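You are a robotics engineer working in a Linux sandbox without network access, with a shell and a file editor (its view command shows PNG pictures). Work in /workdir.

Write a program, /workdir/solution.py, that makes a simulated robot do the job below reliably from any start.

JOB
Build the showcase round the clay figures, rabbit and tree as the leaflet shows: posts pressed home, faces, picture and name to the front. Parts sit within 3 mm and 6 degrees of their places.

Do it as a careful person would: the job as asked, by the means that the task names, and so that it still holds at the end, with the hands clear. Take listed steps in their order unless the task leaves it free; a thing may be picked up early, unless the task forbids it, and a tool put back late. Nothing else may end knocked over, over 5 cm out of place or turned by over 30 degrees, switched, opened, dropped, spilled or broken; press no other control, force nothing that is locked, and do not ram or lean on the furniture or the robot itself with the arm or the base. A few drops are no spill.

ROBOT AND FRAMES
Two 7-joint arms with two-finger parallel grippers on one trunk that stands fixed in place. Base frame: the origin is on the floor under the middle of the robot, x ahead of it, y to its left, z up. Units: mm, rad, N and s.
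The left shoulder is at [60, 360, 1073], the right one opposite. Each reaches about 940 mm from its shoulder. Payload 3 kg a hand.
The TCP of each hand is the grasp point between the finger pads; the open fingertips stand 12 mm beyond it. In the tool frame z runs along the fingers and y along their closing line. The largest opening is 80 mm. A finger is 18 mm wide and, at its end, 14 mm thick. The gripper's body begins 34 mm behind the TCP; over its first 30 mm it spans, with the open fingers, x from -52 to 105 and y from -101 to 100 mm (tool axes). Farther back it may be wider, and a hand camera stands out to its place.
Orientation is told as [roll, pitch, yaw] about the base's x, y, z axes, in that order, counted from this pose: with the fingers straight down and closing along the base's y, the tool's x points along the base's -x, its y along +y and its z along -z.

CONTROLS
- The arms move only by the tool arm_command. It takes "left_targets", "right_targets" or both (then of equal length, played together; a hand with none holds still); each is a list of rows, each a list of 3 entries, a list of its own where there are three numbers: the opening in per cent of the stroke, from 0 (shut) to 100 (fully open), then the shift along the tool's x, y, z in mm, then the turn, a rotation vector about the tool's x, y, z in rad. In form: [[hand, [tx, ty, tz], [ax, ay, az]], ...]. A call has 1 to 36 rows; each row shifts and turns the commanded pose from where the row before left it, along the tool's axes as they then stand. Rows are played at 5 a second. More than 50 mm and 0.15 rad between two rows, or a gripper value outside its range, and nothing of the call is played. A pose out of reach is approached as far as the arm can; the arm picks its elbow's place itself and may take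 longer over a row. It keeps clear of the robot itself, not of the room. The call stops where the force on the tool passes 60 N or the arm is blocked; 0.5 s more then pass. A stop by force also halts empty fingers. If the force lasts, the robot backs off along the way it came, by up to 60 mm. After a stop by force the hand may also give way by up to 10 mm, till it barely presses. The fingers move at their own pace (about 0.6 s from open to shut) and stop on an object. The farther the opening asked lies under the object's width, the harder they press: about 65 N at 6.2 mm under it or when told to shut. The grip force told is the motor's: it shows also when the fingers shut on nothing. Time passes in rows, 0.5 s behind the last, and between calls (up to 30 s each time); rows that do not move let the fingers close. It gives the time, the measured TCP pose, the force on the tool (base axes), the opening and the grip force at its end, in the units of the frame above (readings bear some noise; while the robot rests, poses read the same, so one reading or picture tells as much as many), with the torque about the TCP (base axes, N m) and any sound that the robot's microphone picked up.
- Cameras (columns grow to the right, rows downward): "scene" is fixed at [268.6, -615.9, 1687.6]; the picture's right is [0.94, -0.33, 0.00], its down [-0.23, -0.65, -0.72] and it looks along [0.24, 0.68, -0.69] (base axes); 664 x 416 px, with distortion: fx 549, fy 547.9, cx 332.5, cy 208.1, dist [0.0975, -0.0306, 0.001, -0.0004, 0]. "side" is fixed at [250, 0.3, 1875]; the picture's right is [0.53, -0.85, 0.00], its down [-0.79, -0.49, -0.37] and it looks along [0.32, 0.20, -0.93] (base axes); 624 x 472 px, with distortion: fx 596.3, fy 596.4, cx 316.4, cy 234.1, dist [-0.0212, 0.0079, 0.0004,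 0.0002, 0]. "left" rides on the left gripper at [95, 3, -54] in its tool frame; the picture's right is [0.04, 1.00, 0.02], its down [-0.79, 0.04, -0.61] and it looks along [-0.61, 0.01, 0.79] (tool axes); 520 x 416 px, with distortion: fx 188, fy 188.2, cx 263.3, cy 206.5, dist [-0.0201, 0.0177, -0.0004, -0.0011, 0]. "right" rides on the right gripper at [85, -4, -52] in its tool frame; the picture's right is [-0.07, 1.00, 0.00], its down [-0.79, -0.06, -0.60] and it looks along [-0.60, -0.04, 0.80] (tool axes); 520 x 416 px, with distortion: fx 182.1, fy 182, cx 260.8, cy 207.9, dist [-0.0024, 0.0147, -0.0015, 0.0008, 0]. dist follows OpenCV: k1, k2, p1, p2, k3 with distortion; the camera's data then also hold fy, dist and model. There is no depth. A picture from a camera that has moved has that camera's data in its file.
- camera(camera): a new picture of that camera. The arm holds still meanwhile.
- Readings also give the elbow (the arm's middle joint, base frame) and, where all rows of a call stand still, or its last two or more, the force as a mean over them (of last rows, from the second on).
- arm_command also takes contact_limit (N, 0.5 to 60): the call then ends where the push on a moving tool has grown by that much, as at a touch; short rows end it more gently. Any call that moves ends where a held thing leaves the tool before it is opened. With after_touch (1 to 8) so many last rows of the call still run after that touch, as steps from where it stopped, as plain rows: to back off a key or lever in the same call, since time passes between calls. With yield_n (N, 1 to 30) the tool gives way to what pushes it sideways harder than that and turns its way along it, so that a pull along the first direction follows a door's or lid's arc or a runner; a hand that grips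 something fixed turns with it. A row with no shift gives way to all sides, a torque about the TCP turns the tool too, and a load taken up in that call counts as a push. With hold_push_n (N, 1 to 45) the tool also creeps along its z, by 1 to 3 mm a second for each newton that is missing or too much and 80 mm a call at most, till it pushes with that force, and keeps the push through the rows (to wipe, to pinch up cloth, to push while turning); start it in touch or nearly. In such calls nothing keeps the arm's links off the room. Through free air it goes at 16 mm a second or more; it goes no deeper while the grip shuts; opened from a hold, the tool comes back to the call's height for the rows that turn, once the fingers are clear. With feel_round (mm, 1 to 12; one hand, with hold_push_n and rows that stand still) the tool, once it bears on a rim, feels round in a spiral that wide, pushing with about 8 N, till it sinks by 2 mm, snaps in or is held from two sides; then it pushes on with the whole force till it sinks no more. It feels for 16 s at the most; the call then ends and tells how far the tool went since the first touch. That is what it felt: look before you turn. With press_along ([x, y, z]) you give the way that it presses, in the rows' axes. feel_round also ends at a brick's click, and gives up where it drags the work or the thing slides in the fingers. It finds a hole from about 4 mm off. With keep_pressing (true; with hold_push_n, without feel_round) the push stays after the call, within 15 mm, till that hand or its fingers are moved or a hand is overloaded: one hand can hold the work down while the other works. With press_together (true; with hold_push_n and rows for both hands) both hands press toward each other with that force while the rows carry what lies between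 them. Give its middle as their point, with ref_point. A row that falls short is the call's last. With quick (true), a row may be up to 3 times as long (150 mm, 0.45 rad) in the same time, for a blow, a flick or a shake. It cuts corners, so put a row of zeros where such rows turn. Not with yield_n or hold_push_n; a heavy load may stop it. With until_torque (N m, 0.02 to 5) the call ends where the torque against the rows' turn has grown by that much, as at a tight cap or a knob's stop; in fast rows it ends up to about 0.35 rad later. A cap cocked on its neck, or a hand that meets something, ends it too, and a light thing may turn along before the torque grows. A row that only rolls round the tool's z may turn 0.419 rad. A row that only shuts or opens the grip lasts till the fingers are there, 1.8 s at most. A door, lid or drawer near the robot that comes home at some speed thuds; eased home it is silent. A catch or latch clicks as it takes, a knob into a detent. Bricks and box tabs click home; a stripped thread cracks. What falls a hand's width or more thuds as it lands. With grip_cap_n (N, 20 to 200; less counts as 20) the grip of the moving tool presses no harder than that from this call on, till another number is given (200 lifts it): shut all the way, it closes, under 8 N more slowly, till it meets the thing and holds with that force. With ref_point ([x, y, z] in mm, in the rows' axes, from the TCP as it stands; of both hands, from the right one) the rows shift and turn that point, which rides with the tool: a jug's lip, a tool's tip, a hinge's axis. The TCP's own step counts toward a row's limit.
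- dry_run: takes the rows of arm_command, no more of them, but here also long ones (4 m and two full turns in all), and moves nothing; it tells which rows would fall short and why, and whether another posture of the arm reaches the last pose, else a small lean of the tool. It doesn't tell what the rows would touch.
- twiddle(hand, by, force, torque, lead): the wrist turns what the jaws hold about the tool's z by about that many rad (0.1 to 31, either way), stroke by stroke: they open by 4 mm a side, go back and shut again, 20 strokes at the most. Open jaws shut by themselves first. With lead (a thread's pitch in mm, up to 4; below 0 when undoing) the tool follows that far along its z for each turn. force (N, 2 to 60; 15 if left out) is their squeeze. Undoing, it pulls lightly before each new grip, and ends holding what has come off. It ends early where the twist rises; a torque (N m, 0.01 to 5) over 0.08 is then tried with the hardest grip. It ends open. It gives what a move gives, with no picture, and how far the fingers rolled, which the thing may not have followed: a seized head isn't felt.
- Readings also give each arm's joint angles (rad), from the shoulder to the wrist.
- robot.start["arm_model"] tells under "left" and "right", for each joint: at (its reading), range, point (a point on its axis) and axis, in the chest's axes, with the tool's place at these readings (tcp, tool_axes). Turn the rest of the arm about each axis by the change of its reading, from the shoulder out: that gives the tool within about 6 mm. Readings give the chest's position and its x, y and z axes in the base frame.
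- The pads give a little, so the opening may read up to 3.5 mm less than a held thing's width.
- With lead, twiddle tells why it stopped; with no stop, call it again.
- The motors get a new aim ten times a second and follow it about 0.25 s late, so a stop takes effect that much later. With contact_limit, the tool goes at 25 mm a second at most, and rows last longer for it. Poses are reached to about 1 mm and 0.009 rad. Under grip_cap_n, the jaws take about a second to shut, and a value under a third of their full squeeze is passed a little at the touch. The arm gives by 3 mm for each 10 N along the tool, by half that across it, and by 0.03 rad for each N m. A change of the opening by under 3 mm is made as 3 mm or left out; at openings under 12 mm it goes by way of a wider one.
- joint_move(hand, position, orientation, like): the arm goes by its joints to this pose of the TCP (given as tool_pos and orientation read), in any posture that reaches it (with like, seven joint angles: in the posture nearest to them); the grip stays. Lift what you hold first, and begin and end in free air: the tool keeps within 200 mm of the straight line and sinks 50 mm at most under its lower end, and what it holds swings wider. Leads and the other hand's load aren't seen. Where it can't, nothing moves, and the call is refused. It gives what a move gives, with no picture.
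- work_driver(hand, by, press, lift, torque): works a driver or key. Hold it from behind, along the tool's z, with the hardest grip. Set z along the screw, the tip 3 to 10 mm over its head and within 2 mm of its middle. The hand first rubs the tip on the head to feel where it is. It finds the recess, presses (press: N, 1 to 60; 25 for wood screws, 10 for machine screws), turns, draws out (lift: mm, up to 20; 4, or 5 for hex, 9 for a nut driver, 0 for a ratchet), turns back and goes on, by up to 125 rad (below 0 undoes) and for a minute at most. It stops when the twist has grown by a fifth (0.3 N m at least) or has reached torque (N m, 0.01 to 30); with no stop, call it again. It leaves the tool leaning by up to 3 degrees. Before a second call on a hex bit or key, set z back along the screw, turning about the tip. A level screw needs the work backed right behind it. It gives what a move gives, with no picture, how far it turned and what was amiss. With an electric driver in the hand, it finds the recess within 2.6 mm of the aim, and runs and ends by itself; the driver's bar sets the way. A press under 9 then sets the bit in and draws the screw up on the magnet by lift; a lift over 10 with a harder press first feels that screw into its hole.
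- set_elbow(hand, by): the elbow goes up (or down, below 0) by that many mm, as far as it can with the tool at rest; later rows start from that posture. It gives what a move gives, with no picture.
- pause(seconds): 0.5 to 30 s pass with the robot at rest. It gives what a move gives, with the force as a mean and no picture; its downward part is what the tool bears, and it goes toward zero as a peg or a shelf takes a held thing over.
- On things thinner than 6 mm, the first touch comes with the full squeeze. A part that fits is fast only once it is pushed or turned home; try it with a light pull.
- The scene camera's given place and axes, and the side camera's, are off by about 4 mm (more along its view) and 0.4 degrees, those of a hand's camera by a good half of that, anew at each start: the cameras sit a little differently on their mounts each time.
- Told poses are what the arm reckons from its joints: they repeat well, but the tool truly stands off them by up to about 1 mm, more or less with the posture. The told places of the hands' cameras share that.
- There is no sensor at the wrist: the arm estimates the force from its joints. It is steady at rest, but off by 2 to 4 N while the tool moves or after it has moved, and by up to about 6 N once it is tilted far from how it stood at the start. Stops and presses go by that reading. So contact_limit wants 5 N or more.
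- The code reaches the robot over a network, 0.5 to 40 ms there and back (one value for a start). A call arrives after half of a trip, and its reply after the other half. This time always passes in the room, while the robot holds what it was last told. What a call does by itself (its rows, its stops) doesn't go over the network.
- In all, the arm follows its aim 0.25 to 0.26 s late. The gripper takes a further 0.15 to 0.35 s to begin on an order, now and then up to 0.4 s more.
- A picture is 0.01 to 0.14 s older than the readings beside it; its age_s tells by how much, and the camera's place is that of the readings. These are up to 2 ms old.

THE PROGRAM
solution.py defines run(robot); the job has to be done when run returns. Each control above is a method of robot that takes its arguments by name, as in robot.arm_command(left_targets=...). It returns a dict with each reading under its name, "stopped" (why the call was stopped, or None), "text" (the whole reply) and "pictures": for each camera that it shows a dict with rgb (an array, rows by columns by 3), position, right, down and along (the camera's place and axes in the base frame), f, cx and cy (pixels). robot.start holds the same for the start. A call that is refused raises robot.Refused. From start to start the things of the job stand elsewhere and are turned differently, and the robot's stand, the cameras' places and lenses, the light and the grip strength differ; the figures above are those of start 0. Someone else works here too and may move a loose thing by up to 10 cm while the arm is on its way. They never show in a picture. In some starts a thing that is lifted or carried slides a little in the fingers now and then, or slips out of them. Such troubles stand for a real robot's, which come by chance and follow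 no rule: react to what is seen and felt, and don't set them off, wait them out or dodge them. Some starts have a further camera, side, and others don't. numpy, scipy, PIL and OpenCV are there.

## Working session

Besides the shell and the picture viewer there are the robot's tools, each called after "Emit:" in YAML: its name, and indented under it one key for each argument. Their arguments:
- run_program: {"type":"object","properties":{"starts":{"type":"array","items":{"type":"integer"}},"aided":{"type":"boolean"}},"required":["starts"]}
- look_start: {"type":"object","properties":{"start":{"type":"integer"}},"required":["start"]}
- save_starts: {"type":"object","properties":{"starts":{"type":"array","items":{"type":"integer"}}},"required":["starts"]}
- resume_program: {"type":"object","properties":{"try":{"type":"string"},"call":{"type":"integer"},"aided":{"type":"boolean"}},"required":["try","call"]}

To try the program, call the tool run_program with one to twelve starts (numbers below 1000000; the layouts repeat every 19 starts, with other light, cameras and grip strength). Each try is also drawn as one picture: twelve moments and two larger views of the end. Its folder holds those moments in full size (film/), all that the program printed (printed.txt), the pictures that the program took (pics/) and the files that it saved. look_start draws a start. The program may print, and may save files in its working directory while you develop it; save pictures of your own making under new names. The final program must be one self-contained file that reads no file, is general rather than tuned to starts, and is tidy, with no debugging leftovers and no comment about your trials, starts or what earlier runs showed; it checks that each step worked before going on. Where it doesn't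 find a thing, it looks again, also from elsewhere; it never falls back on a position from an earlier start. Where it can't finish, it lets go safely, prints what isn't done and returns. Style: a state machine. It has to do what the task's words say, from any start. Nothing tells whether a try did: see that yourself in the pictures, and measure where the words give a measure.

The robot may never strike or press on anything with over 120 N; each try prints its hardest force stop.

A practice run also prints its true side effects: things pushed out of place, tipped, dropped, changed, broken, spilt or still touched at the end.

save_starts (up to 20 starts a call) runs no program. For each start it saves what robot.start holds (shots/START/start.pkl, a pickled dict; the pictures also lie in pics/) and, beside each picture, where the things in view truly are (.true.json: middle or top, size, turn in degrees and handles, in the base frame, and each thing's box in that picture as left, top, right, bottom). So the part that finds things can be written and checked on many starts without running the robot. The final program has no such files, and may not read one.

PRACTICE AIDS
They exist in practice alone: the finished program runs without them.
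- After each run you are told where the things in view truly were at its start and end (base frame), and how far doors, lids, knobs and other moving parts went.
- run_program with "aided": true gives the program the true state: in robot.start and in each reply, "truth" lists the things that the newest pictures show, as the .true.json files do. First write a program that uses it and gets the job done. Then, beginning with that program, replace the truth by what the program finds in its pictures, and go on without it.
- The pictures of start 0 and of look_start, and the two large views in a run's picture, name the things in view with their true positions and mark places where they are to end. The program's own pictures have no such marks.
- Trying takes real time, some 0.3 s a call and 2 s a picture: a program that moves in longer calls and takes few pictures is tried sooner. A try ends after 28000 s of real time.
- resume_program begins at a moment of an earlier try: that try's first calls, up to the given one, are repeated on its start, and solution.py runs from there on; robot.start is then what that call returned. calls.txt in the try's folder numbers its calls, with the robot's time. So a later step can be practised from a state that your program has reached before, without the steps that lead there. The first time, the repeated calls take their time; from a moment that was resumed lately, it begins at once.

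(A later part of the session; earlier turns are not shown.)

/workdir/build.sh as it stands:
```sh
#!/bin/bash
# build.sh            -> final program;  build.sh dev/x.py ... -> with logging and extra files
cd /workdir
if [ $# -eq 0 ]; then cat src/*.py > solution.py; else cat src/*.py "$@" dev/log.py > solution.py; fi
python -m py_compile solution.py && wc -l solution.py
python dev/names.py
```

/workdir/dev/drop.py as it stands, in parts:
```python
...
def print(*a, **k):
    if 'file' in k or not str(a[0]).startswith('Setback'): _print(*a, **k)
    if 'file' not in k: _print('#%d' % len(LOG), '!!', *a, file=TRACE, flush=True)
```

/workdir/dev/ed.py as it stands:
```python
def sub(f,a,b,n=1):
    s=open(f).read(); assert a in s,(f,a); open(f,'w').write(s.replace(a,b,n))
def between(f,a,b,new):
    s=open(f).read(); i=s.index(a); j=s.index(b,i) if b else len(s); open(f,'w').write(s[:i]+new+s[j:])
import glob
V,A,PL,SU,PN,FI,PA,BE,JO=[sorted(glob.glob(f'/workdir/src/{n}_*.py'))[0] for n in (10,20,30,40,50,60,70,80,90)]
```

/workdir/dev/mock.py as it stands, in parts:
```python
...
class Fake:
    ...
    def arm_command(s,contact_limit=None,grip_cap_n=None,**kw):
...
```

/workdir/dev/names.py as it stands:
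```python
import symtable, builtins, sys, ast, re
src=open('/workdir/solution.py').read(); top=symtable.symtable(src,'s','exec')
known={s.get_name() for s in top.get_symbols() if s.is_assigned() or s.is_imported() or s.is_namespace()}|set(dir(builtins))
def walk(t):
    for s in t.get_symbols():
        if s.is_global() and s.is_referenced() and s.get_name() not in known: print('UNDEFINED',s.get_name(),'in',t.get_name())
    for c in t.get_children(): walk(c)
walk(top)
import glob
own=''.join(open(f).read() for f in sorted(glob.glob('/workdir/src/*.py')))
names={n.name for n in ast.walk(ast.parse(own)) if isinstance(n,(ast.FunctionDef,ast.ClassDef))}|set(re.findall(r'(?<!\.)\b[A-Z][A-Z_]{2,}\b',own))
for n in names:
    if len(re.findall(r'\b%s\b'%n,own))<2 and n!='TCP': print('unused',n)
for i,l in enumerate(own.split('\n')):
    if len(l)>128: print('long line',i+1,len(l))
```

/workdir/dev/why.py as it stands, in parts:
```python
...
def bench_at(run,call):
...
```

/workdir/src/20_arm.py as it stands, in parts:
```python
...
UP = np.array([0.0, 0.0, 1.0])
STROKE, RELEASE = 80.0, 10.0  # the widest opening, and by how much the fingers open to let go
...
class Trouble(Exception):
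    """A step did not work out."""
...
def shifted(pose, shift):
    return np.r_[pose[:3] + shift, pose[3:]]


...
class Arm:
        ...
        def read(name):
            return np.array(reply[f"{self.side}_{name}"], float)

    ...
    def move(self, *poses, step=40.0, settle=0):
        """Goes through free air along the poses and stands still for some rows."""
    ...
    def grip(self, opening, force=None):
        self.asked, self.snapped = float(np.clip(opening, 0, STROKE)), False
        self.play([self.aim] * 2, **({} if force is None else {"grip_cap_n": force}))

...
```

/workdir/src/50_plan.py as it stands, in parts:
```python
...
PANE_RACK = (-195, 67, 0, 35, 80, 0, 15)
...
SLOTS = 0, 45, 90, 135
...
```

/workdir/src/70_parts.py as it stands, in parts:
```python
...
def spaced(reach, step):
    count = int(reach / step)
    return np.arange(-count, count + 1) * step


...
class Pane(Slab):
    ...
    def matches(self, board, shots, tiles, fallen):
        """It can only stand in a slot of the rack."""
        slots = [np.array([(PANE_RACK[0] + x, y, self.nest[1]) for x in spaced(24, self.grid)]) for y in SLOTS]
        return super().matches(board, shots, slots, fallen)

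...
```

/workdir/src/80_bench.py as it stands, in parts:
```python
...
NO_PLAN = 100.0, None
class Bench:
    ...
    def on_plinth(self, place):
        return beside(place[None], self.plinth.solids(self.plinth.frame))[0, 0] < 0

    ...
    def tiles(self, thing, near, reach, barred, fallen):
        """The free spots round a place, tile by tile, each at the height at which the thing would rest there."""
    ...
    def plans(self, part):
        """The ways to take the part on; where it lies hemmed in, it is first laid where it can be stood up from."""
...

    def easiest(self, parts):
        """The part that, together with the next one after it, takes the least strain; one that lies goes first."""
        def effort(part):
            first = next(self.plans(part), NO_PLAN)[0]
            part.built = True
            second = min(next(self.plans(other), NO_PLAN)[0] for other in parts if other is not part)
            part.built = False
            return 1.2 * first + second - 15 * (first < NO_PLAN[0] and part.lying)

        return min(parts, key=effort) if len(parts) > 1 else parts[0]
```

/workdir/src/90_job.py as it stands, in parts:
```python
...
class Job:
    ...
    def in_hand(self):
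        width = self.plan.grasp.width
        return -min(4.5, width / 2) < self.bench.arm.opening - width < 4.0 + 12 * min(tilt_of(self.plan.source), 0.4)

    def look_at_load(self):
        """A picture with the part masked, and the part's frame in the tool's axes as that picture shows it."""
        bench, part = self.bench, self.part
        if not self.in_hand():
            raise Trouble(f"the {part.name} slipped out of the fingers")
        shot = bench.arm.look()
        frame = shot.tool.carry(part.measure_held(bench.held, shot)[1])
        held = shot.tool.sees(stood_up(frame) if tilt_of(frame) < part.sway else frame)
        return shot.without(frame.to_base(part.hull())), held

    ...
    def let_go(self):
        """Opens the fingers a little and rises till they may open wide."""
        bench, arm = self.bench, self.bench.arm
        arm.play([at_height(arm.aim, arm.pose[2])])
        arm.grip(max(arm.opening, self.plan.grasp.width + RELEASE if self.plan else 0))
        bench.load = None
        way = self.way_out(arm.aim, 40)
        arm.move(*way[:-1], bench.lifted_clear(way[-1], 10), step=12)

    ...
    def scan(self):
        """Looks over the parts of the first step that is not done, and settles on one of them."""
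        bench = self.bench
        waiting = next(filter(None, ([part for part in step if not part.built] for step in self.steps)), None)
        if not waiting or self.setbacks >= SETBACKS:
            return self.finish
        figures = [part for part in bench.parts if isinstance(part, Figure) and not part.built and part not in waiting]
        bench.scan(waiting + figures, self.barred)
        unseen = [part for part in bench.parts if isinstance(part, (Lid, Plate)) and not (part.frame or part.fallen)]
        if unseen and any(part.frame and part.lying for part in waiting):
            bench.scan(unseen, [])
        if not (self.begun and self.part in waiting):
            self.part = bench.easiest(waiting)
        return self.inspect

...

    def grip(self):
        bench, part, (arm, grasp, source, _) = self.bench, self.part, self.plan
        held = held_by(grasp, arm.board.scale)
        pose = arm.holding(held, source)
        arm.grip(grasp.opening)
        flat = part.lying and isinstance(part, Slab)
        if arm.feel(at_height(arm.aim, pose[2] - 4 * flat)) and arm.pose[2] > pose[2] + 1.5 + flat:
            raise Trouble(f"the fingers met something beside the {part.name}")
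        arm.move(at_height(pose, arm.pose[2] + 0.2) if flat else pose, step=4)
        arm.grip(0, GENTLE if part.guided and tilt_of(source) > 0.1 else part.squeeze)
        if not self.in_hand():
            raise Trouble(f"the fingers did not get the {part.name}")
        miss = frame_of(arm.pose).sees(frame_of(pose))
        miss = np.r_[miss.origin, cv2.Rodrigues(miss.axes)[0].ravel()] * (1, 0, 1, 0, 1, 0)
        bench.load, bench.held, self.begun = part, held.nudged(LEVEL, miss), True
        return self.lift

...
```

Emit:
run_program:
  starts: [536,538,541]
  aided: true

```text
start 536: the program ran to its end; ended at 1082 s after 541 calls; force stops 0; side effects: none; picture: runs/036_start536/film.png
truly, at the start (base frame, mm): pink clay figure middle [831.0, 207.0, 792.0], turned 39.0 degrees; purple clay figure middle [651.0, 342.0, 792.0], turned -155.0 degrees; green clay tree middle [617.0, 249.0, 794.0], turned 174.0 degrees; white clay rabbit middle [622.0, 294.0, 778.0], turned 76.0 degrees; painted blue backdrop middle [775.0, 308.0, 803.0], turned -88.0 degrees; wide clear pane middle [817.0, 309.0, 803.0], turned -88.0 degrees; narrow clear pane middle [733.0, 306.0, 803.0], turned -88.0 degrees; narrow clear pane middle [691.0, 305.0, 803.0], turned -88.0 degrees; showcase lid middle [655.0, -87.0, 775.0], turned -66.0 degrees; gold name plate middle [769.0, -67.0, 769.0], turned 92.0 degrees; grooved corner post middle [824.0, 0.0, 813.0], turned 92.0 degrees; grooved corner post middle [825.0, -43.0, 813.0], turned 92.0 degrees; grooved corner post middle [826.0, -86.0, 813.0], turned -91.0 degrees; grooved corner post middle [827.0, -129.0, 813.0], turned 92.0 degrees; oblong showcase plinth middle [694.0, 123.0, 765.0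], turned -88.0 degrees; showcase work board middle [722.0, 119.0, 756.0], turned -88.0 degrees
truly, at the end (base frame, mm): pink clay figure middle [696.0, 162.0, 807.0], turned -87.0 degrees; purple clay figure middle [698.0, 123.0, 807.0], turned -87.0 degrees; green clay tree middle [727.0, 84.0, 810.0], turned -140.0 degrees; white clay rabbit middle [685.0, 81.0, 794.0], turned -86.0 degrees; painted blue backdrop middle [751.0, 124.0, 821.0], turned -88.0 degrees; wide clear pane middle [657.0, 121.0, 821.0], turned -88.0 degrees; narrow clear pane middle [702.0, 193.0, 821.0], turned 3.0 degrees; narrow clear pane middle [707.0, 53.0, 821.0], turned 3.0 degrees; showcase lid middle [705.0, 122.0, 880.0], turned 92.0 degrees; gold name plate middle [637.0, 120.0, 781.0], turned -88.0 degrees; grooved corner post middle [661.0, 51.0, 821.0], turned -178.0 degrees; grooved corner post middle [655.0, 191.0, 821.0], turned 92.0 degrees; grooved corner post middle [754.0, 55.0, 821.0], turned -88.0 degrees; grooved corner post middle [748.0, 195.0, 821.0], turned 93.0 degrees; apple doll arm middle [797.0, 550.0, 764.0], turned -88.0 degrees; pink doll bodice middle [808.0, 624.0, 768.0], turned -88.0 degrees
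Setback: the narrow pane slipped out of the fingers
The showcase is built.
cpu 76 calls 541 shots 154

start 538: the program ran to its end; ended at 1446 s after 723 calls; force stops 0; side effects: none; picture: runs/036_start538/film.png
truly, at the start (base frame, mm): pink clay figure middle [625.0, 223.0, 794.0], turned -76.0 degrees; purple clay figure middle [623.0, 163.0, 794.0], turned -76.0 degrees; green clay tree middle [623.0, 114.0, 796.0], turned 161.0 degrees; white clay rabbit middle [835.0, 67.0, 779.0], turned 36.0 degrees; painted blue backdrop middle [821.0, 168.0, 806.0], turned -91.0 degrees; wide clear pane middle [776.0, 169.0, 806.0], turned -91.0 degrees; narrow clear pane middle [731.0, 170.0, 806.0], turned -91.0 degrees; narrow clear pane middle [686.0, 171.0, 806.0], turned -91.0 degrees; showcase lid middle [639.0, -241.0, 777.0], turned -113.0 degrees; gold name plate middle [749.0, -230.0, 770.0], turned 89.0 degrees; grooved corner post middle [810.0, -162.0, 817.0], turned 89.0 degrees; grooved corner post middle [809.0, -208.0, 817.0], turned 5.0 degrees; grooved corner post middle [808.0, -254.0, 817.0], turned 89.0 degrees; grooved corner post middle [807.0, -300.0, 817.0], turned 89.0 degrees; oblong showcase plinth middle [679.0, -24.0, 765.0], turned -91.0 degrees; apple doll arm middle [801.0, 385.0, 764.0], turned -91.0 degrees
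truly, at the end (base frame, mm): pink clay figure middle [683.0, 18.0, 811.0], turned -91.0 degrees; purple clay figure middle [681.0, -24.0, 811.0], turned -92.0 degrees; green clay tree middle [711.0, -69.0, 813.0], turned -121.0 degrees; white clay rabbit middle [666.0, -69.0, 796.0], turned -96.0 degrees; painted blue backdrop middle [739.0, -26.0, 825.0], turned -91.0 degrees; wide clear pane middle [640.0, -24.0, 825.0], turned -91.0 degrees; narrow clear pane middle [687.0, -100.0, 825.0], turned -1.0 degrees; narrow clear pane middle [692.0, 50.0, 825.0], turned -1.0 degrees; showcase lid middle [689.0, -25.0, 889.0], turned -91.0 degrees; gold name plate middle [618.0, -24.0, 782.0], turned -92.0 degrees; grooved corner post middle [741.0, 49.0, 825.0], turned 89.0 degrees; grooved corner post middle [738.0, -101.0, 825.0], turned -2.0 degrees; grooved corner post middle [641.0, 51.0, 825.0], turned 89.0 degrees; grooved corner post middle [638.0, -98.0, 825.0], turned 89.0 degrees; pink doll bodice middle [816.0, 463.0, 768.0], turned -91.0 degrees; teal t-shirt middle [843.0, -523.0, 764.0], its own corners (two of the hem, then the upper outer ends) [[792.0, -545.0, 745.0], [847.0, -517.0, 744.0], [874.0, -586.0, 743.0], [802.0, -407.0, 744.0]], the middle of its top edge [890.0, -489.0, 744.0], 22% lying open
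Setback: the tree is not where it was put
Setback: there is no room to take the rabbit
Setback: the rabbit was not found
Setback: the rabbit seems to have been moved
The showcase is built.
cpu 148 calls 723 shots 206

start 541: the program ran to its end; ended at 1060 s after 548 calls; force stops 0; side effects: none; picture: runs/036_start541/film.png
truly, at the start (base frame, mm): pink clay figure middle [444.0, 333.0, 788.0], turned 170.0 degrees; purple clay figure middle [450.0, 404.0, 788.0], turned 81.0 degrees; green clay tree middle [483.0, 294.0, 790.0], turned 68.0 degrees; white clay rabbit middle [646.0, 300.0, 774.0], turned 21.0 degrees; painted blue backdrop middle [639.0, 390.0, 799.0], turned -77.0 degrees; wide clear pane middle [598.0, 381.0, 799.0], turned -77.0 degrees; narrow clear pane middle [558.0, 371.0, 799.0], turned -77.0 degrees; narrow clear pane middle [517.0, 362.0, 799.0], turned -77.0 degrees; showcase lid middle [573.0, -9.0, 772.0], turned 10.0 degrees; gold name plate middle [666.0, 17.0, 766.0], turned 103.0 degrees; grooved corner post middle [706.0, 93.0, 809.0], turned 103.0 degrees; grooved corner post middle [715.0, 51.0, 809.0], turned 103.0 degrees; grooved corner post middle [725.0, 10.0, 809.0], turned 111.0 degrees; grooved corner post middle [734.0, -32.0, 809.0], turned 103.0 degrees; apple doll arm middle [571.0, 617.0, 761.0], turned -77.0 degrees; red hat flower middle [656.0, 586.0, 757.0], turned -77.0 degrees
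truly, at the end (base frame, mm): pink clay figure middle [551.0, 226.0, 803.0], turned -76.0 degrees; purple clay figure middle [560.0, 187.0, 803.0], turned -77.0 degrees; green clay tree middle [596.0, 154.0, 805.0], turned 109.0 degrees; white clay rabbit middle [555.0, 145.0, 790.0], turned -77.0 degrees; painted blue backdrop middle [612.0, 199.0, 817.0], turned -77.0 degrees; wide clear pane middle [522.0, 179.0, 817.0], turned -77.0 degrees; narrow clear pane middle [551.0, 256.0, 817.0], turned 13.0 degrees; narrow clear pane middle [583.0, 122.0, 817.0], turned 13.0 degrees; showcase lid middle [567.0, 189.0, 875.0], turned -77.0 degrees; gold name plate middle [502.0, 174.0, 777.0], turned -77.0 degrees; grooved corner post middle [537.0, 111.0, 817.0], turned -167.0 degrees; grooved corner post middle [506.0, 246.0, 817.0], turned 103.0 degrees; grooved corner post middle [627.0, 132.0, 817.0], turned 103.0 degrees; grooved corner post middle [596.0, 267.0, 817.0], turned 103.0 degrees; apple doll arm middle [571.0, 617.0, 761.0], turned -77.0 degrees; red hat flower middle [656.0, 586.0, 757.0], turned -77.0 degrees
Setback: the left arm did not get there (stopped in row 4 (left hand): the held thing left the tool; the commanded pose is now the measured one)
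The showcase is built.
cpu 75 calls 548 shots 155
```

```bash
cd /workdir && grep -n -E "PLAN|plan|CHOOSE" runs/036_start536/trace.txt | cut -c1-200 | sed -n 1,40p; echo; tail -62 runs/035_start536/calls.txt | awk '{printf "%s:%s ", $1, substr($4,1,3)}'; echo; echo; sed -n 55,125p runs/035_start538/calls.txt | awk '{printf "%s:%s:%s ", $1, $2, substr($4,1,3)}'
```

```text
13:#36 CHOOSE  
14:#37    plan left (0, 0, 60) yaw 248 pitch 0.00 goal (44.0 32.0 17.0) y45.0 t0.0 room [16.03 63.15] slack [237.  86.] twist [-0.96  0.03]
34:#58 CHOOSE  
42:#70 CHOOSE  
43:#71    plan left [ 0.    0.3  22.54] yaw 210 pitch 0.00 goal (44.1 -12.8 17.0) y-0.0 t0.0 room [7.67 4.15] slack [234. 120.] twist [ 1.19 -1.38]
64:#97 CHOOSE  
70:#109 CHOOSE  
71:#110    plan left (0, 0.5, 61) yaw 195 pitch 0.00 goal (-41.9 2.1 17.0) y-0.0 t0.0 room [ 8.15 25.41] slack [ 20. 141.] twist [ 0.34 -1.76]
92:#136 CHOOSE  
97:#148 CHOOSE  
98:#149    plan left (0, 0.5, 61) yaw 255 pitch -0.30 goal (-0.2 2.1 17.0) y-0.0 t0.0 room [12.37  8.65] slack [263. 117.] twist [-2.16 -0.66]
119:#175 CHOOSE  
127:#184 CHOOSE  
128:#185    plan right (0, 0, 90) yaw 0 pitch 0.30 goal (-75.1 -39.9 22.0) y0.0 t0.0 room [ 6.19 24.05] slack [31. 38.] twist [-1.16 -1.51]
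149:#206 CHOOSE  
156:#214 CHOOSE  
157:#215    plan right (0, 0, 90) yaw 0 pitch 0.30 goal (73.7 60.6 22.0) y-0.2 t0.0 room [ 5.74 13.22] slack [45. 49.] twist [-1.2 -1.3]
179:#237 CHOOSE  
185:#245 CHOOSE  
186:#246    plan right (0, 0, 78) yaw 0 pitch 0.45 goal (73.3 -38.1 22.0) y90.0 t0.0 room [23.65 14.77] slack [ 33. 119.] twist [-1.2   0.21]
209:#270 CHOOSE  
214:#278 CHOOSE  
215:#279    plan right (0, 0, 90) yaw 180 pitch -0.75 goal (-75.9 61.0 22.0) y0.6 t0.0 room [79.11  2.4 ] slack [108.  12.] twist [2.09 1.71]
236:#300 CHOOSE  
241:#311 CHOOSE  
242:#312    plan left (np.float64(0.0), 0, 90) yaw -90 pitch 0.00 goal (-0.8 60.9 22.0) y0.8 t0.0 room [ 9.04 24.21] slack [94. 79.] twist [-0.69 -0.41]
258:#329 CHOOSE  
264:#339 CHOOSE  
265:#340    plan left (np.float64(0.0), 0, 90) yaw -90 pitch 0.00 goal (75.5 12.1 22.0) y90.7 t0.0 room [5.38 7.62] slack [156.  92.] twist [-0.67  1.27]
281:#357 CHOOSE  
287:#367 CHOOSE  
288:#368    plan left (np.float64(12.5), 0, 90) yaw -90 pitch 0.00 goal (-74.8 10.4 22.0) y90.7 t0.0 room [48.92  7.38] slack [134. 134.] twist [-0.66  1.08]
303:#395 CHOOSE  
304:#396    plan left (np.float64(12.5), 0, 90) yaw -90 pitch 0.00 goal (-75.0 10.2 22.0) y90.7 t0.0 room [49.25  7.38] slack [132. 134.] twist [-0.66  1.08]
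320:#413 CHOOSE  
325:#423 CHOOSE  
326:#424    plan left (np.float64(0.0), 0, 90) yaw -90 pitch 0.00 goal (0.4 -38.8 22.0) y0.8 t0.0 room [29.51  9.82] slack [ 51. 164.] twist [-0.69 -0.36]
342:#441 CHOOSE  
347:#450 CHOOSE  
348:#452    plan left (0, 0, 22) yaw 180 pitch 0.00 goal (0.2 11.1 122.0) y-179.2 t0.0 room [17.4 39.7] slack [ 59. 121.] twist [-1.29  1.18]

283:cam 284:arm 285:cam 286:arm 287:cam 288:arm 289:cam 290:arm 291:cam 292:arm 293:arm 294:arm 295:arm 296:cam 297:arm 298:cam 299:arm 300:cam 301:arm 302:cam 303:arm 304:cam 305:arm 306:cam 307:arm 308:arm 309:arm 310:arm 311:cam 312:arm 313:cam 314:arm 315:cam 316:arm 317:cam 318:arm 319:cam 320:arm 321:cam 322:arm 323:arm 324:arm 325:arm 326:cam 327:arm 328:cam 329:arm 330:cam 331:arm 332:cam 333:arm 334:cam 335:arm 336:cam 337:arm 338:arm 339:arm 340:arm 341:cam 342:arm 343:cam 344:arm 

55:127.0:arm 56:127.0:cam 57:129.8:arm 58:129.8:cam 59:134.1:arm 60:138.2:arm 61:138.2:cam 62:140.8:arm 63:140.8:cam 64:148.7:arm 65:148.7:cam 66:152.8:arm 67:152.8:cam 68:154.7:dry 69:159.2:arm 70:159.2:cam 71:160.6:arm 72:163.3:arm 73:164.0:arm 74:165.7:arm 75:168.0:arm 76:168.9:arm 77:168.9:cam 78:176.2:arm 79:176.2:cam 80:177.9:arm 81:179.6:arm 82:181.5:arm 83:182.6:arm 84:183.3:arm 85:184.4:arm 86:186.3:arm 87:191.2:arm 88:191.2:cam 89:195.4:arm 90:195.4:cam 91:199.3:arm 92:199.3:cam 93:201.8:arm 94:201.8:cam 95:206.7:arm 96:206.7:cam 97:209.2:arm 98:209.2:cam 99:214.4:arm 100:214.4:cam 101:216.9:arm 102:216.9:cam 103:222.3:arm 104:222.3:cam 105:224.8:arm 106:224.8:cam 107:229.6:arm 108:233.7:arm 109:233.7:cam 110:236.2:arm 111:236.2:cam 112:240.7:arm 113:240.7:cam 114:243.2:arm 115:243.2:cam 116:248.3:arm 117:248.3:cam 118:250.9:arm 119:250.9:cam 120:256.0:arm 121:256.0:cam 122:258.6:arm 123:258.6:cam 124:262.3:arm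 125:267.5:arm 
```

```bash
cd /workdir && sed -n '/^def leaflet/,$p' src/70_parts.py && cat > dev/t71.py <<'EOF'
__name__='x'; exec(open('/workdir/dev/why.py').read())
R,b,part=bench_at('036_start536',185)
posts=[p for p in b.parts if isinstance(p,Post)]
frames=sorted([p.frame for p in posts],key=lambda f:f.origin[0])
def show(m):
    c,pl=m
    if not pl: return '   none          '
    return f'{c:5.1f} {pl.arm.side[0]} y{np.degrees(pl.grasp.yaw):3.0f} p{pl.grasp.pitch:+.2f}'
for p in posts:
    others=[o for o in posts if o is not p]
    for built in [[]]+[[o] for o in others]*int(p.home.origin[0]<0 and p.home.origin[1]>0)+[others]:
        row=[]
        for f in frames:
            p.frame=f
            for o,g in zip(others,[g for g in frames if g is not f]): o.frame=g; o.built=o in built
            p.built=False
            row.append(show(next(b.plans(p),NO_PLAN)))
        print(p.home.origin[:2],[tuple(o.home.origin[:2].astype(int).tolist()) for o in built] if len(built)<3 else 'all',' | '.join(row))
EOF
OMP_NUM_THREADS=1 python dev/t71.py; sed -n 1,40p dev/mock.py | cut -c1-210
```

```text
def leaflet():
    """The parts, step by step."""
    return [[Rabbit("rabbit"), Tree("tree")],
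            [Doll("pink figure"), Doll("purple figure")],
            [Post("post", (*hole, PLINTH_TOP)) for hole in HOLES],
            [Backdrop("backdrop", 140, (0, 60))],
            [Pane("narrow pane", 90, (x, 10), math.pi / 2) for x in (75, -75)],
            [Pane("wide pane", 140, (0, -40))],
            [Lid("lid", (0, 10, PLINTH_TOP + 100))],
            [Plate("name plate", (*SLOT, PLINTH_TOP - Plate.entry))]]
[-75.  60.] []   5.7 l y  0 p+0.45 |   5.6 l y  0 p+0.60 |   9.5 r y180 p-1.05 |   6.0 r y270 p-1.05
[-75.  60.] [(75, 60)]   2.3 l y  0 p+0.45 |   4.8 l y  0 p+0.60 |   9.5 r y180 p-1.05 |   6.0 r y270 p-1.05
[-75.  60.] [(-75, -40)]   5.7 l y  0 p+0.45 |   5.6 l y180 p-0.75 |   5.2 l y180 p-0.90 |  11.2 r y270 p-0.75
[-75.  60.] [(75, -40)]   5.7 l y  0 p+0.45 |   5.6 l y  0 p+0.60 |   6.0 r y270 p-1.05 |   5.2 r y180 p-1.05
[-75.  60.] all   2.4 l y180 p-0.45 |   3.3 l y180 p-0.60 |   5.4 l y180 p-0.75 |  10.5 r y180 p-0.75
[75. 60.] []   5.0 r y  0 p+0.45 |   2.5 r y  0 p+0.30 |   2.9 r y 90 p+0.45 |   2.1 r y 90 p+0.45
[75. 60.] all   1.8 r y  0 p+0.45 |   1.7 r y180 p-0.30 |   1.5 r y180 p-0.30 |   1.6 r y180 p-0.30
[-75. -40.] []   4.9 r y  0 p+0.45 |   2.6 r y  0 p+0.30 |   2.8 r y 90 p+0.45 |   2.0 r y 90 p+0.45
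[-75. -40.] all   1.6 r y  0 p+0.45 |   1.4 r y  0 p+0.30 |   1.2 r y  0 p+0.30 |   1.2 r y  0 p+0.30
[ 75. -40.] []   4.9 r y  0 p+0.45 |   2.4 r y  0 p+0.30 |   2.8 r y 90 p+0.45 |   1.8 r y  0 p+0.15
[ 75. -40.] all   1.5 r y  0 p+0.45 |   1.2 r y  0 p+0.30 |   1.0 r y  0 p+0.30 |   0.6 r y  0 p+0.15
# kinematic mock of the robot: exercises the state machine, reports near misses and reach failures.  mock.py [-v] STARTS
__n=__name__; __name__='x'
exec(open('/workdir/dev/t20.py').read())
VERB='-v' in sys.argv
class Stub:
    def without(s,b): return s
class Fake:
    class Refused(Exception): pass
    def __init__(s,n):
        b,steps,F,B=setup(n); s.start=b.arm.robot.start; s.B=B; s.F=F; s.leaflet=b.arm.leaflet; s.plinth=b.plinth; s.F[s.plinth]=LEVEL
        s.tool={k:frame_of(a.pose) for k,a in b.arms.items()}; s.open={k:80. for k in b.arms}; s.arms=b.arms; s.load=None; s.calls=s.pics=0; s.worst={}; s.hook=None; s.last=None
    def reply(s,stopped=None,heard=None):
        r=dict(stopped=stopped,heard=heard,time=0)
        for k,t in s.tool.items():
            r.update({k+'_tool_pos':t.origin,k+'_orientation':Rot.from_matrix(t.axes@R0).as_euler('xyz'),k+'_joint angles':np.zeros(7),k+'_opening':s.open[k]})
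        return r
    def dry_run(s,**k): return dict(text='')
    def flag(s,what,v):
        key=(s.job.part.name[:6] if s.job.part else '',s.state,what); s.worst[key]=min(v,s.worst.get(key,99))
    def arm_command(s,contact_limit=None,grip_cap_n=None,**kw):
        s.calls+=1; (key,rows),=kw.items(); k=key.split('_')[0]; assert 1<=len(rows)<=36; heard=None
        assert s.calls<3000
        for g,t,a in rows:
            assert np.linalg.norm(t)<=50 and np.linalg.norm(a)<=.15 and 0<=g<=100
            T=s.tool[k]=Frame(s.tool[k].to_base(t),s.tool[k].axes@turn(a)); L=s.B.sees(T); g*=.8
            if g==0 and not s.load:
                G=s.job.plan.grasp; p=min(s.F,key=lambda p:np.linalg.norm(s.F[p].to_base(G.point)-L.origin)+99*(p.name!=s.job.part.name))
                if np.linalg.norm(s.F[p].to_base(G.point)-L.origin)<10: s.load=p; s.held=L.sees(s.F[p]); s.open[k]=G.width
                else: s.open[k]=0
            elif g>0:
                s.open[k]=g
                if s.load and s.load.guided and s.job.bench.on_plinth(s.F[s.load].origin): s.F[s.load].origin[2]=PLINTH_TOP
                s.load=None
            if s.load:
                s.F[s.load]=L.carry(s.held)
                if s.load.snaps and contact_limit and contact_limit>=30 and s.F[s.load].origin[2]<PLINTH_TOP and s.state=='press':
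                    d=(PLINTH_TOP-s.F[s.load].origin[2])*UP; s.F[s.load]=s.F[s.load].shifted(d); s.tool[k]=T.shifted(d*s.B.scale); return s.reply('touch','snap')
                if contact_limit and (T.axes@t)[2]<0:
                    f=s.F[s.load]; p=s.load
                    floor=p.home.origin[2] if s.job.bench.on_plinth(f.origin) else p.nest[1] if p.nest and beside(f.origin[None],p.nest[:1])[0,0]<0 else top_under(f.origin[None],GROUND)[0]+p.foot
```

```bash
cd /workdir && sed -n 125,175p runs/035_start538/calls.txt | awk '{printf "%s:%s ", $1, substr($4,1,3)}'; echo; ls runs/035_start538/pics/*.png | xargs -n1 basename | tr '\n' ' ' | sed 's/.png//g; s/_left/l/g; s/_right/r/g'; echo; grep -n -E "!!|plan |SCAN" runs/036_start538/trace.txt | cut -c1-190 | head -24
```

```text
125:arm 126:cam 127:arm 128:cam 129:arm 130:cam 131:arm 132:cam 133:arm 134:arm 135:arm 136:arm 137:cam 138:arm 139:cam 140:arm 141:cam 142:arm 143:cam 144:arm 145:arm 146:cam 147:arm 148:cam 149:arm 150:arm 151:cam 152:arm 153:cam 154:arm 155:cam 156:arm 157:cam 158:arm 159:arm 160:arm 161:arm 162:cam 163:arm 164:cam 165:arm 166:cam 167:arm 168:cam 169:arm 170:cam 171:arm 172:cam 173:arm 174:cam 175:arm 
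000l 000r 000_scene 000_side 005r 008r 010r 013r 015r 018r 024l 026l 029l 031l 034l 036l 039l 041l 044l 046l 049l 051l 059r 072r 074r 078l 080l 083l 085l 089l 097l 099l 110l 112l 114l 117l 119l 121l 124l 126l 128l 130l 134r 136r 138r 141r 143r 145r 147r 150r 153l 155l 158l 160l 166l 168l 170l 172l 176r 178r 182l 184l 186l 188l 194l 196l 198l 200l 203l 205l 207l 209l 215l 217l 219l 221l 224l 226l 228l 230l 236l 238l 240l 242l 245l 247l 249l 251l 257l 259l 
4:#28 SCAN  
14:#37    plan left (0, 0, 60) yaw 255 pitch -0.15 goal (44.0 32.0 17.0) y-45.0 t0.0 room [ 9.6  31.29] slack [186.  42.] twist [-0.64 -1.27]
51:#83 !! Setback: the tree is not where it was put
55:#90 SCAN  
67:#112    plan right [ 0.48 -3.61  3.32] yaw 188 pitch -1.92 goal (-42.3 -135.0 6.2) y-90.0 t95.7 room [2.56 6.02] slack [ 52. 169.] twist [1.93 0.07]
86:#137    plan right [ 0.44 -3.34 30.17] yaw 188 pitch -1.23 goal (44.3 31.7 17.0) y75.0 t0.0 room [2.4  2.76] slack [260. 143.] twist [ 0.11 -2.93]
107:#159 SCAN  
114:#172 !! Setback: there is no room to take the rabbit
119:#179 SCAN  
126:#191 !! Setback: the rabbit was not found
131:#198 SCAN  
139:#212    plan right [-1.14  0.61 23.61] yaw 75 pitch -0.30 goal (44.1 -13.0 17.0) y90.0 t0.0 room [17.77  8.91] slack [ 37. 170.] twist [2.42 1.62]
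160:#239    plan right [ 0.    0.3  21.53] yaw 68 pitch 0.00 goal (44.1 -12.6 17.0) y90.1 t0.0 room [8.75 8.65] slack [131. 131.] twist [1.74 1.49]
163:#241 !! Setback: the rabbit seems to have been moved
168:#248 SCAN  
175:#262    plan left [ 0.    0.3  21.49] yaw 98 pitch 0.00 goal (44.2 -12.8 17.0) y60.1 t0.0 room [8.95 8.57] slack [64. 62.] twist [-1.38 -2.16]
197:#290    plan left [-0.3  -0.22 22.7 ] yaw 150 pitch -0.15 goal (44.1 -12.8 17.0) y0.1 t0.0 room [8.88 8.72] slack [75. 91.] twist [-1.25 -2.29]
219:#317 SCAN  
226:#330    plan left (0, 0.5, 61) yaw 338 pitch 0.00 goal (0.1 2.2 17.0) y0.1 t0.0 room [10.21  5.99] slack [207.  76.] twist [0.95 0.92]
248:#356 SCAN  
253:#369    plan left (0, 0.5, 61) yaw 285 pitch 0.00 goal (-41.8 2.2 17.0) y0.1 t0.0 room [11.17 18.08] slack [223.  96.] twist [-0.06 -0.04]
275:#395 SCAN  
283:#405    plan right (0, 0, 78) yaw 90 pitch 0.00 goal (-74.8 -39.6 22.0) y0.1 t0.0 room [24.49 16.94] slack [51. 95.] twist [0.61 0.14]
304:#425 SCAN  
```

```bash
cd /workdir && cat > dev/t72.py <<'EOF'
import json,sys,numpy as np,cv2
run=sys.argv[1]; P=np.array(eval(sys.argv[2]),float); half=int(sys.argv[3]); tiles=[]
for n in sys.argv[4:]:
    f=f'/workdir/runs/{run}/pics/{n[:3]}_{"left" if n[3]=="l" else "right"}'
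    J=json.load(open(f+'.json')); I=cv2.imread(f+'.png')
    d=P-np.array(J['position']); z=d@J['along']; u=J['cx']+J['f']*(d@J['right'])/z; v=J['cy']+J['f']*(d@J['down'])/z
    k=160/half; M=np.array([[k,0,160-k*u],[0,k,160-k*v]]); T=cv2.warpAffine(I,M,(320,320),flags=cv2.INTER_CUBIC)
    cv2.drawMarker(T,(160,160),(0,0,255),0,8,1); cv2.putText(T,n,(3,14),0,0.5,(0,255,255),1); tiles.append(T)
    print(n,np.round(J['position']),np.round(J['along'],2))
while len(tiles)%4: tiles.append(tiles[0]*0)
cv2.imwrite('/workdir/v/t72.png',np.vstack([np.hstack(tiles[i:i+4]) for i in range(0,len(tiles),4)]))
EOF
python dev/t72.py 035_start538 835,67,780 55 044l 049l 051l 059r 072r 080l 124l 128l; sed -n 36,56p runs/035_start538/calls.txt | awk '{printf "%s:%s:%s ", $1, $2, substr($4,1,3)}'
```

```text
044l [747.  30. 930.] [ 0.64  0.17 -0.75]
049l [804. 156. 883.] [ 0.31 -0.57 -0.76]
051l [895. 123. 958.] [-0.21 -0.37 -0.9 ]
059r [845.  79. 975.] [ 0.25  0.21 -0.95]
072r [ 546.   22. 1008.] [ 0.55  0.04 -0.84]
080l [ 614.  130. 1008.] [ 0.51 -0.01 -0.86]
124l [ 765.  114. 1006.] [ 0.05 -0.52 -0.85]
128l [ 577.  282. 1006.] [ 0.51 -0.01 -0.86]
36:78.5:cam 37:82.3:arm 38:82.3:cam 39:86.8:arm 40:86.8:cam 41:93.9:arm 42:93.9:dry 43:93.9:dry 44:101.6:arm 45:103.7:arm 46:103.7:cam 47:105.4:arm 48:109.9:arm 49:111.4:arm 50:112.9:arm 51:113.6:arm 52:114.5:arm 53:117.2:arm 54:124.9:arm 55:127.0:arm 56:127.0:cam 
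```

View /workdir/v/t72.png

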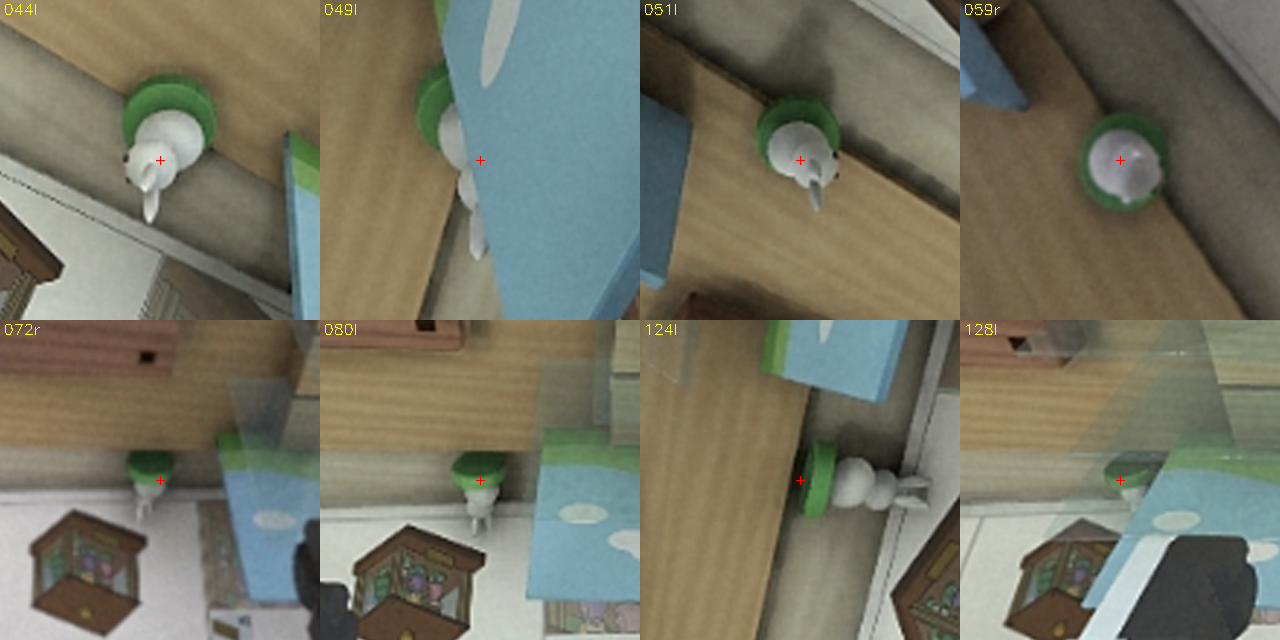

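```bash
cd /workdir && cat > solution.py <<'EOF'
def run(robot):
    print(" | ".join(l for l in robot.start["text"].split("\n") if "right" in l))
    r = robot.camera(camera="right")
    print([t for t in r.get("truth", []) if "rabbit" in str(t)])
EOF
```

```text
(no output)
```

Emit:
resume_program:
  try: "035_start538"
  call: 49
  aided: true

```text
start 538: the program ran to its end; ended at 111 s after 1 calls; force stops 0; side effects: the hand isn't clear of show back; picture: runs/037_start538/film.png
truly, at the start (base frame, mm): pink clay figure middle [607.0, 228.0, 795.0], turned 159.0 degrees; purple clay figure middle [632.0, 160.0, 795.0], turned 11.0 degrees; green clay tree middle [620.0, 105.0, 797.0], turned 169.0 degrees; white clay rabbit middle [835.0, 67.0, 780.0], turned 36.0 degrees; painted blue backdrop middle [823.0, 171.0, 807.0], turned -91.0 degrees; wide clear pane middle [777.0, 172.0, 807.0], turned -91.0 degrees; narrow clear pane middle [732.0, 174.0, 807.0], turned -91.0 degrees; narrow clear pane middle [686.0, 175.0, 807.0], turned -91.0 degrees; showcase lid middle [638.0, -245.0, 777.0], turned -113.0 degrees; gold name plate middle [749.0, -234.0, 771.0], turned 89.0 degrees; grooved corner post middle [812.0, -164.0, 818.0], turned 89.0 degrees; grooved corner post middle [811.0, -211.0, 818.0], turned 5.0 degrees; grooved corner post middle [810.0, -258.0, 818.0], turned 89.0 degrees; grooved corner post middle [809.0, -304.0, 818.0], turned 89.0 degrees; oblong showcase plinth middle [678.0, -23.0, 766.0], turned -91.0 degrees; apple doll arm middle [803.0, 388.0, 764.0], turned -91.0 degrees
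truly, at the end (base frame, mm): pink clay figure middle [607.0, 228.0, 795.0], turned 159.0 degrees; purple clay figure middle [632.0, 160.0, 795.0], turned 11.0 degrees; green clay tree middle [620.0, 105.0, 797.0], turned 169.0 degrees; white clay rabbit middle [835.0, 67.0, 780.0], turned 36.0 degrees; painted blue backdrop middle [823.0, 171.0, 807.0], turned -91.0 degrees; wide clear pane middle [777.0, 172.0, 807.0], turned -91.0 degrees; narrow clear pane middle [732.0, 174.0, 807.0], turned -91.0 degrees; narrow clear pane middle [686.0, 175.0, 807.0], turned -91.0 degrees; showcase lid middle [638.0, -245.0, 777.0], turned -113.0 degrees; gold name plate middle [749.0, -234.0, 771.0], turned 89.0 degrees; grooved corner post middle [812.0, -164.0, 818.0], turned 89.0 degrees; grooved corner post middle [811.0, -211.0, 818.0], turned 5.0 degrees; grooved corner post middle [810.0, -258.0, 818.0], turned 89.0 degrees; grooved corner post middle [809.0, -304.0, 818.0], turned 89.0 degrees; showcase work board middle [709.0, -29.0, 756.0], turned -91.0 degrees; showcase leaflet middle [985.0, 1.0, 875.0], turned -88.0 degrees
right_tool_pos: [833.1, 64.1, 776.1] | right_orientation: [-0.002, 0.9, -2.271] | right_contact_force: [-0.1, -1.4, 0.2] | right_torque: [0.02, 0.03, -0.01] | right_opening: 30.0 | right_grip_force: 0.1 | right_joint angles: [0.059, 1.705, 1.035, 0.756, -0.918, 0.225, -3.531] | right_elbow: [363.2, -271.0, 989.1] | right joints allow a turn about the tool's z of: [6.283, 0.0]
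[{'name': 'white clay rabbit', 'centre': [835.0, 67.0, 780.0], 'size': [31.0, 31.0, 51.0], 'yaw': 36.0, 'tilt': 0, 'foot_top_z': [754.0, 805.0]}]
```

```bash
cd /workdir && ls runs/037_start538/pics | tail -4; f=$(ls runs/037_start538/pics/*_right.png | tail -1); python -c "
import cv2,sys
I=cv2.imread('$f'); cv2.imwrite('v/a.png',cv2.resize(I[130:380,130:390],None,fx=2.6,fy=2.6,interpolation=cv2.INTER_CUBIC))"; cat > solution.py <<'EOF'
def run(robot):
    for k in range(2):
        r = robot.arm_command(right_targets=[[0, [0, 0, 0], [0, 0, 0]]] * 2, grip_cap_n=20.0)
        print(r["time"], r["right_opening"], r["right_grip_force"], r["right_contact_force"], r["stopped"])
    r = robot.camera(camera="right")
    print([t for t in r.get("truth", []) if "rabbit" in str(t)])
EOF
```

```text
065_right.json
065_right.png
```

View /workdir/v/a.png

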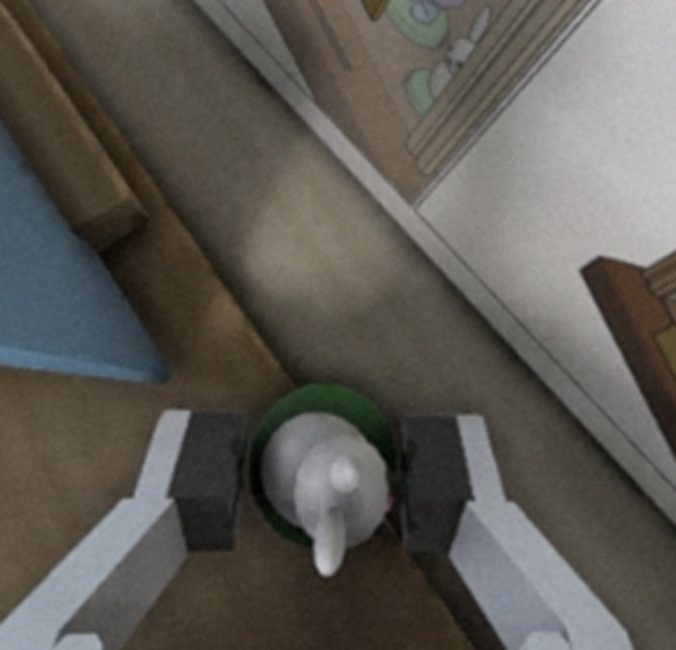

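Emit:
resume_program:
  try: "035_start538"
  call: 49
  aided: true

```text
start 538: the program ran to its end; ended at 114 s after 3 calls; force stops 0; side effects: show rabbit is still touched; picture: runs/038_start538/film.png
truly, at the start (base frame, mm): pink clay figure middle [607.0, 228.0, 795.0], turned 159.0 degrees; purple clay figure middle [632.0, 160.0, 795.0], turned 11.0 degrees; green clay tree middle [620.0, 105.0, 797.0], turned 169.0 degrees; white clay rabbit middle [835.0, 67.0, 780.0], turned 36.0 degrees; painted blue backdrop middle [823.0, 171.0, 807.0], turned -91.0 degrees; wide clear pane middle [777.0, 172.0, 807.0], turned -91.0 degrees; narrow clear pane middle [732.0, 174.0, 807.0], turned -91.0 degrees; narrow clear pane middle [686.0, 175.0, 807.0], turned -91.0 degrees; showcase lid middle [638.0, -245.0, 777.0], turned -113.0 degrees; gold name plate middle [749.0, -234.0, 771.0], turned 89.0 degrees; grooved corner post middle [812.0, -164.0, 818.0], turned 89.0 degrees; grooved corner post middle [811.0, -211.0, 818.0], turned 5.0 degrees; grooved corner post middle [810.0, -258.0, 818.0], turned 89.0 degrees; grooved corner post middle [809.0, -304.0, 818.0], turned 89.0 degrees; oblong showcase plinth middle [678.0, -23.0, 766.0], turned -91.0 degrees; apple doll arm middle [803.0, 388.0, 764.0], turned -91.0 degrees
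truly, at the end (base frame, mm): pink clay figure middle [607.0, 228.0, 795.0], turned 159.0 degrees; purple clay figure middle [632.0, 160.0, 795.0], turned 11.0 degrees; green clay tree middle [620.0, 105.0, 797.0], turned 169.0 degrees; white clay rabbit middle [835.0, 67.0, 780.0], turned 35.0 degrees; painted blue backdrop middle [823.0, 171.0, 807.0], turned -91.0 degrees; wide clear pane middle [777.0, 172.0, 807.0], turned -91.0 degrees; narrow clear pane middle [732.0, 174.0, 807.0], turned -91.0 degrees; narrow clear pane middle [686.0, 175.0, 807.0], turned -91.0 degrees; showcase lid middle [638.0, -245.0, 777.0], turned -113.0 degrees; gold name plate middle [749.0, -234.0, 771.0], turned 89.0 degrees; grooved corner post middle [812.0, -164.0, 818.0], turned 89.0 degrees; grooved corner post middle [811.0, -211.0, 818.0], turned 5.0 degrees; grooved corner post middle [810.0, -258.0, 818.0], turned 89.0 degrees; grooved corner post middle [809.0, -304.0, 818.0], turned 89.0 degrees; showcase work board middle [709.0, -29.0, 756.0], turned -91.0 degrees; showcase leaflet middle [985.0, 1.0, 875.0], turned -88.0 degrees
112.9 28.6 16.9 [-0.2, -1.3, 0.2] None
113.8 28.6 17.3 [-0.1, -1.3, 0.2] None
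[{'name': 'white clay rabbit', 'centre': [835.0, 67.0, 780.0], 'size': [31.0, 31.0, 51.0], 'yaw': 35.0, 'tilt': 0, 'foot_top_z': [754.0, 805.0]}]
```

```bash
cd /workdir && grep -n "^HOLES" src/*.py && python - <<'EOF'
exec(open('dev/ed.py').read())
# A: pairing of posts and holes
sub(BE, '''    def easiest(self, parts):''', '''    def pair_off(self, parts):
        """The posts are all alike: those in the rack get the holes from left to right, the outer ones those at the back."""
        posts = [part for part in parts if isinstance(part, Post) and part.frame and not part.fallen
                 and not self.on_plinth(part.frame.origin)]
        frames = sorted((post.frame for post in posts), key=lambda frame: frame.origin[0])
        posts.sort(key=lambda post: post.home.origin[0] * (1 + (post.home.origin[1] > 0)))
        for post, frame in zip(posts, frames):
            post.frame = frame

    def easiest(self, parts):''')
sub(JO, '''            self.part = bench.easiest(waiting)
''', '''            bench.pair_off(waiting)
            self.part = bench.easiest(waiting)
''')
# B: fallen panes anywhere along a slot
sub(PA, '''        """It can only stand in a slot of the rack."""
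        slots = [np.array([(PANE_RACK[0] + x, y, self.nest[1]) for x in spaced(24, self.grid)]) for y in SLOTS]
''', '''        """It can only stand in a slot of the rack; after a fall it may hang far out of it."""
        reach = self.bulk[0][0] * self.fallen + 24
        slots = [np.array([(PANE_RACK[0] + x, y, self.nest[1]) for x in spaced(reach, self.grid)]) for y in SLOTS]
''')
# C: second go at a grip, and a release that always frees the part
sub(JO, '''    def grip(self):
        bench, part, (arm''', '''    def grip(self):
        """Fingers that stop too wide on a figure have caught the rim of its base, and try again a little higher."""
        bench, part, (arm''')
sub(JO, '''        if not self.in_hand():
            raise Trouble(f"the fingers did not get the {part.name}")
''', '''        if isinstance(part, Figure) and not self.in_hand() and arm.opening > grasp.width:
            arm.grip(arm.opening + RELEASE / 2)
            arm.move(shifted(arm.aim, 3 * UP), step=4, settle=1)
            arm.grip(0, part.squeeze)
        if not self.in_hand():
            raise Trouble(f"the fingers did not get the {part.name}")
''')
sub(JO, '''        arm.grip(max(arm.opening, self.plan.grasp.width + RELEASE if self.plan else 0))
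''', '''        loose = arm.opening + RELEASE / 2 * (arm.asked == 0)
        arm.grip(max(loose, self.plan.grasp.width + RELEASE if self.plan else 0))
''')
EOF
./build.sh; sed -n '/^class Run/,/^def /p' dev/vlib.py | cut -c1-230 | head -40; awk 'length > 125 {print FILENAME": "FNR": "length}' src/*.py
```

```text
src/30_plinth.py:9:HOLES = [(-75, 60), (75, 60), (-75, -40), (75, -40)]
2076 solution.py
class Run:
    def __init__(s,run):
        if isinstance(run,int): run=lastrun(run)
        D=pickle.load(open(f'/workdir/runs/{run}/log.pkl','rb')); s.name=run; s.log=D['log']; s.start=D['start']; s.notes=D['notes']; s.info=D['shots']; s.cache={}; s.tones={}
        files=sorted([f for f in glob.glob(f'/workdir/runs/{run}/pics/*.png') if '/000_' not in f],key=lambda f:int(f.split('/')[-1].split('_')[0]))
        cams=[i for i,(n,k,r) in enumerate(s.log) if n=='camera']; s.files=dict(zip(cams,files))
    def pic(s,d):
        p=dict(s.log[d['call']][2]['pictures'][d['side']])
        if 'rgb' not in p: p['rgb']=cv2.imread(s.files[d['call']])[...,::-1]
        return p
    def make(s,d):
        if d['call'] in s.cache: return s.cache[d['call']]
        if len(s.cache)>24: s.cache.clear()
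        r=s.log[d['call']][2]; sh=s.cache[d['call']]=Shot(s.pic(d),d['fix']); sh.truth=r.get('truth')
        sh.free=np.unpackbits(d['free'])[:sh.free.size].reshape(sh.free.shape); sh.tool=Frame(*d['tool'])
        for k in ('opening','side','tag','call','pose','fix'): setattr(sh,k,d[k])
        sh.board=d['board'] and Frame(*d['board'])
        if sh.side not in s.tones: s.tones[sh.side]=np.mean([s.pic(x)['rgb'].mean((0,1)) for x in [x for x in s.info if x['side']==sh.side][:2]],0).astype(np.float32)
        sh.tone=s.tones[sh.side]; return sh
    def get(s,tag='',side=None,a=0,b=1e9): return [s.make(d) for d in s.info if tag in d['tag'] and side in (None,d['side']) and a<=d['call']<b]
    def at(s,call): return s.make([d for d in s.info if d['call']<=call][-1])
    def before(s,call,n): return [s.make(d) for d in [d for d in s.info if d['call']<call][-n:]]
    def state(s,call): return [x for x in s.notes['states'] if x['call']<=call][-1]
def u8(a): return np.clip(a,0,255).astype(np.uint8)
src/70_parts.py: 373: 128
src/70_parts.py: 446: 126
src/80_bench.py: 204: 126
```

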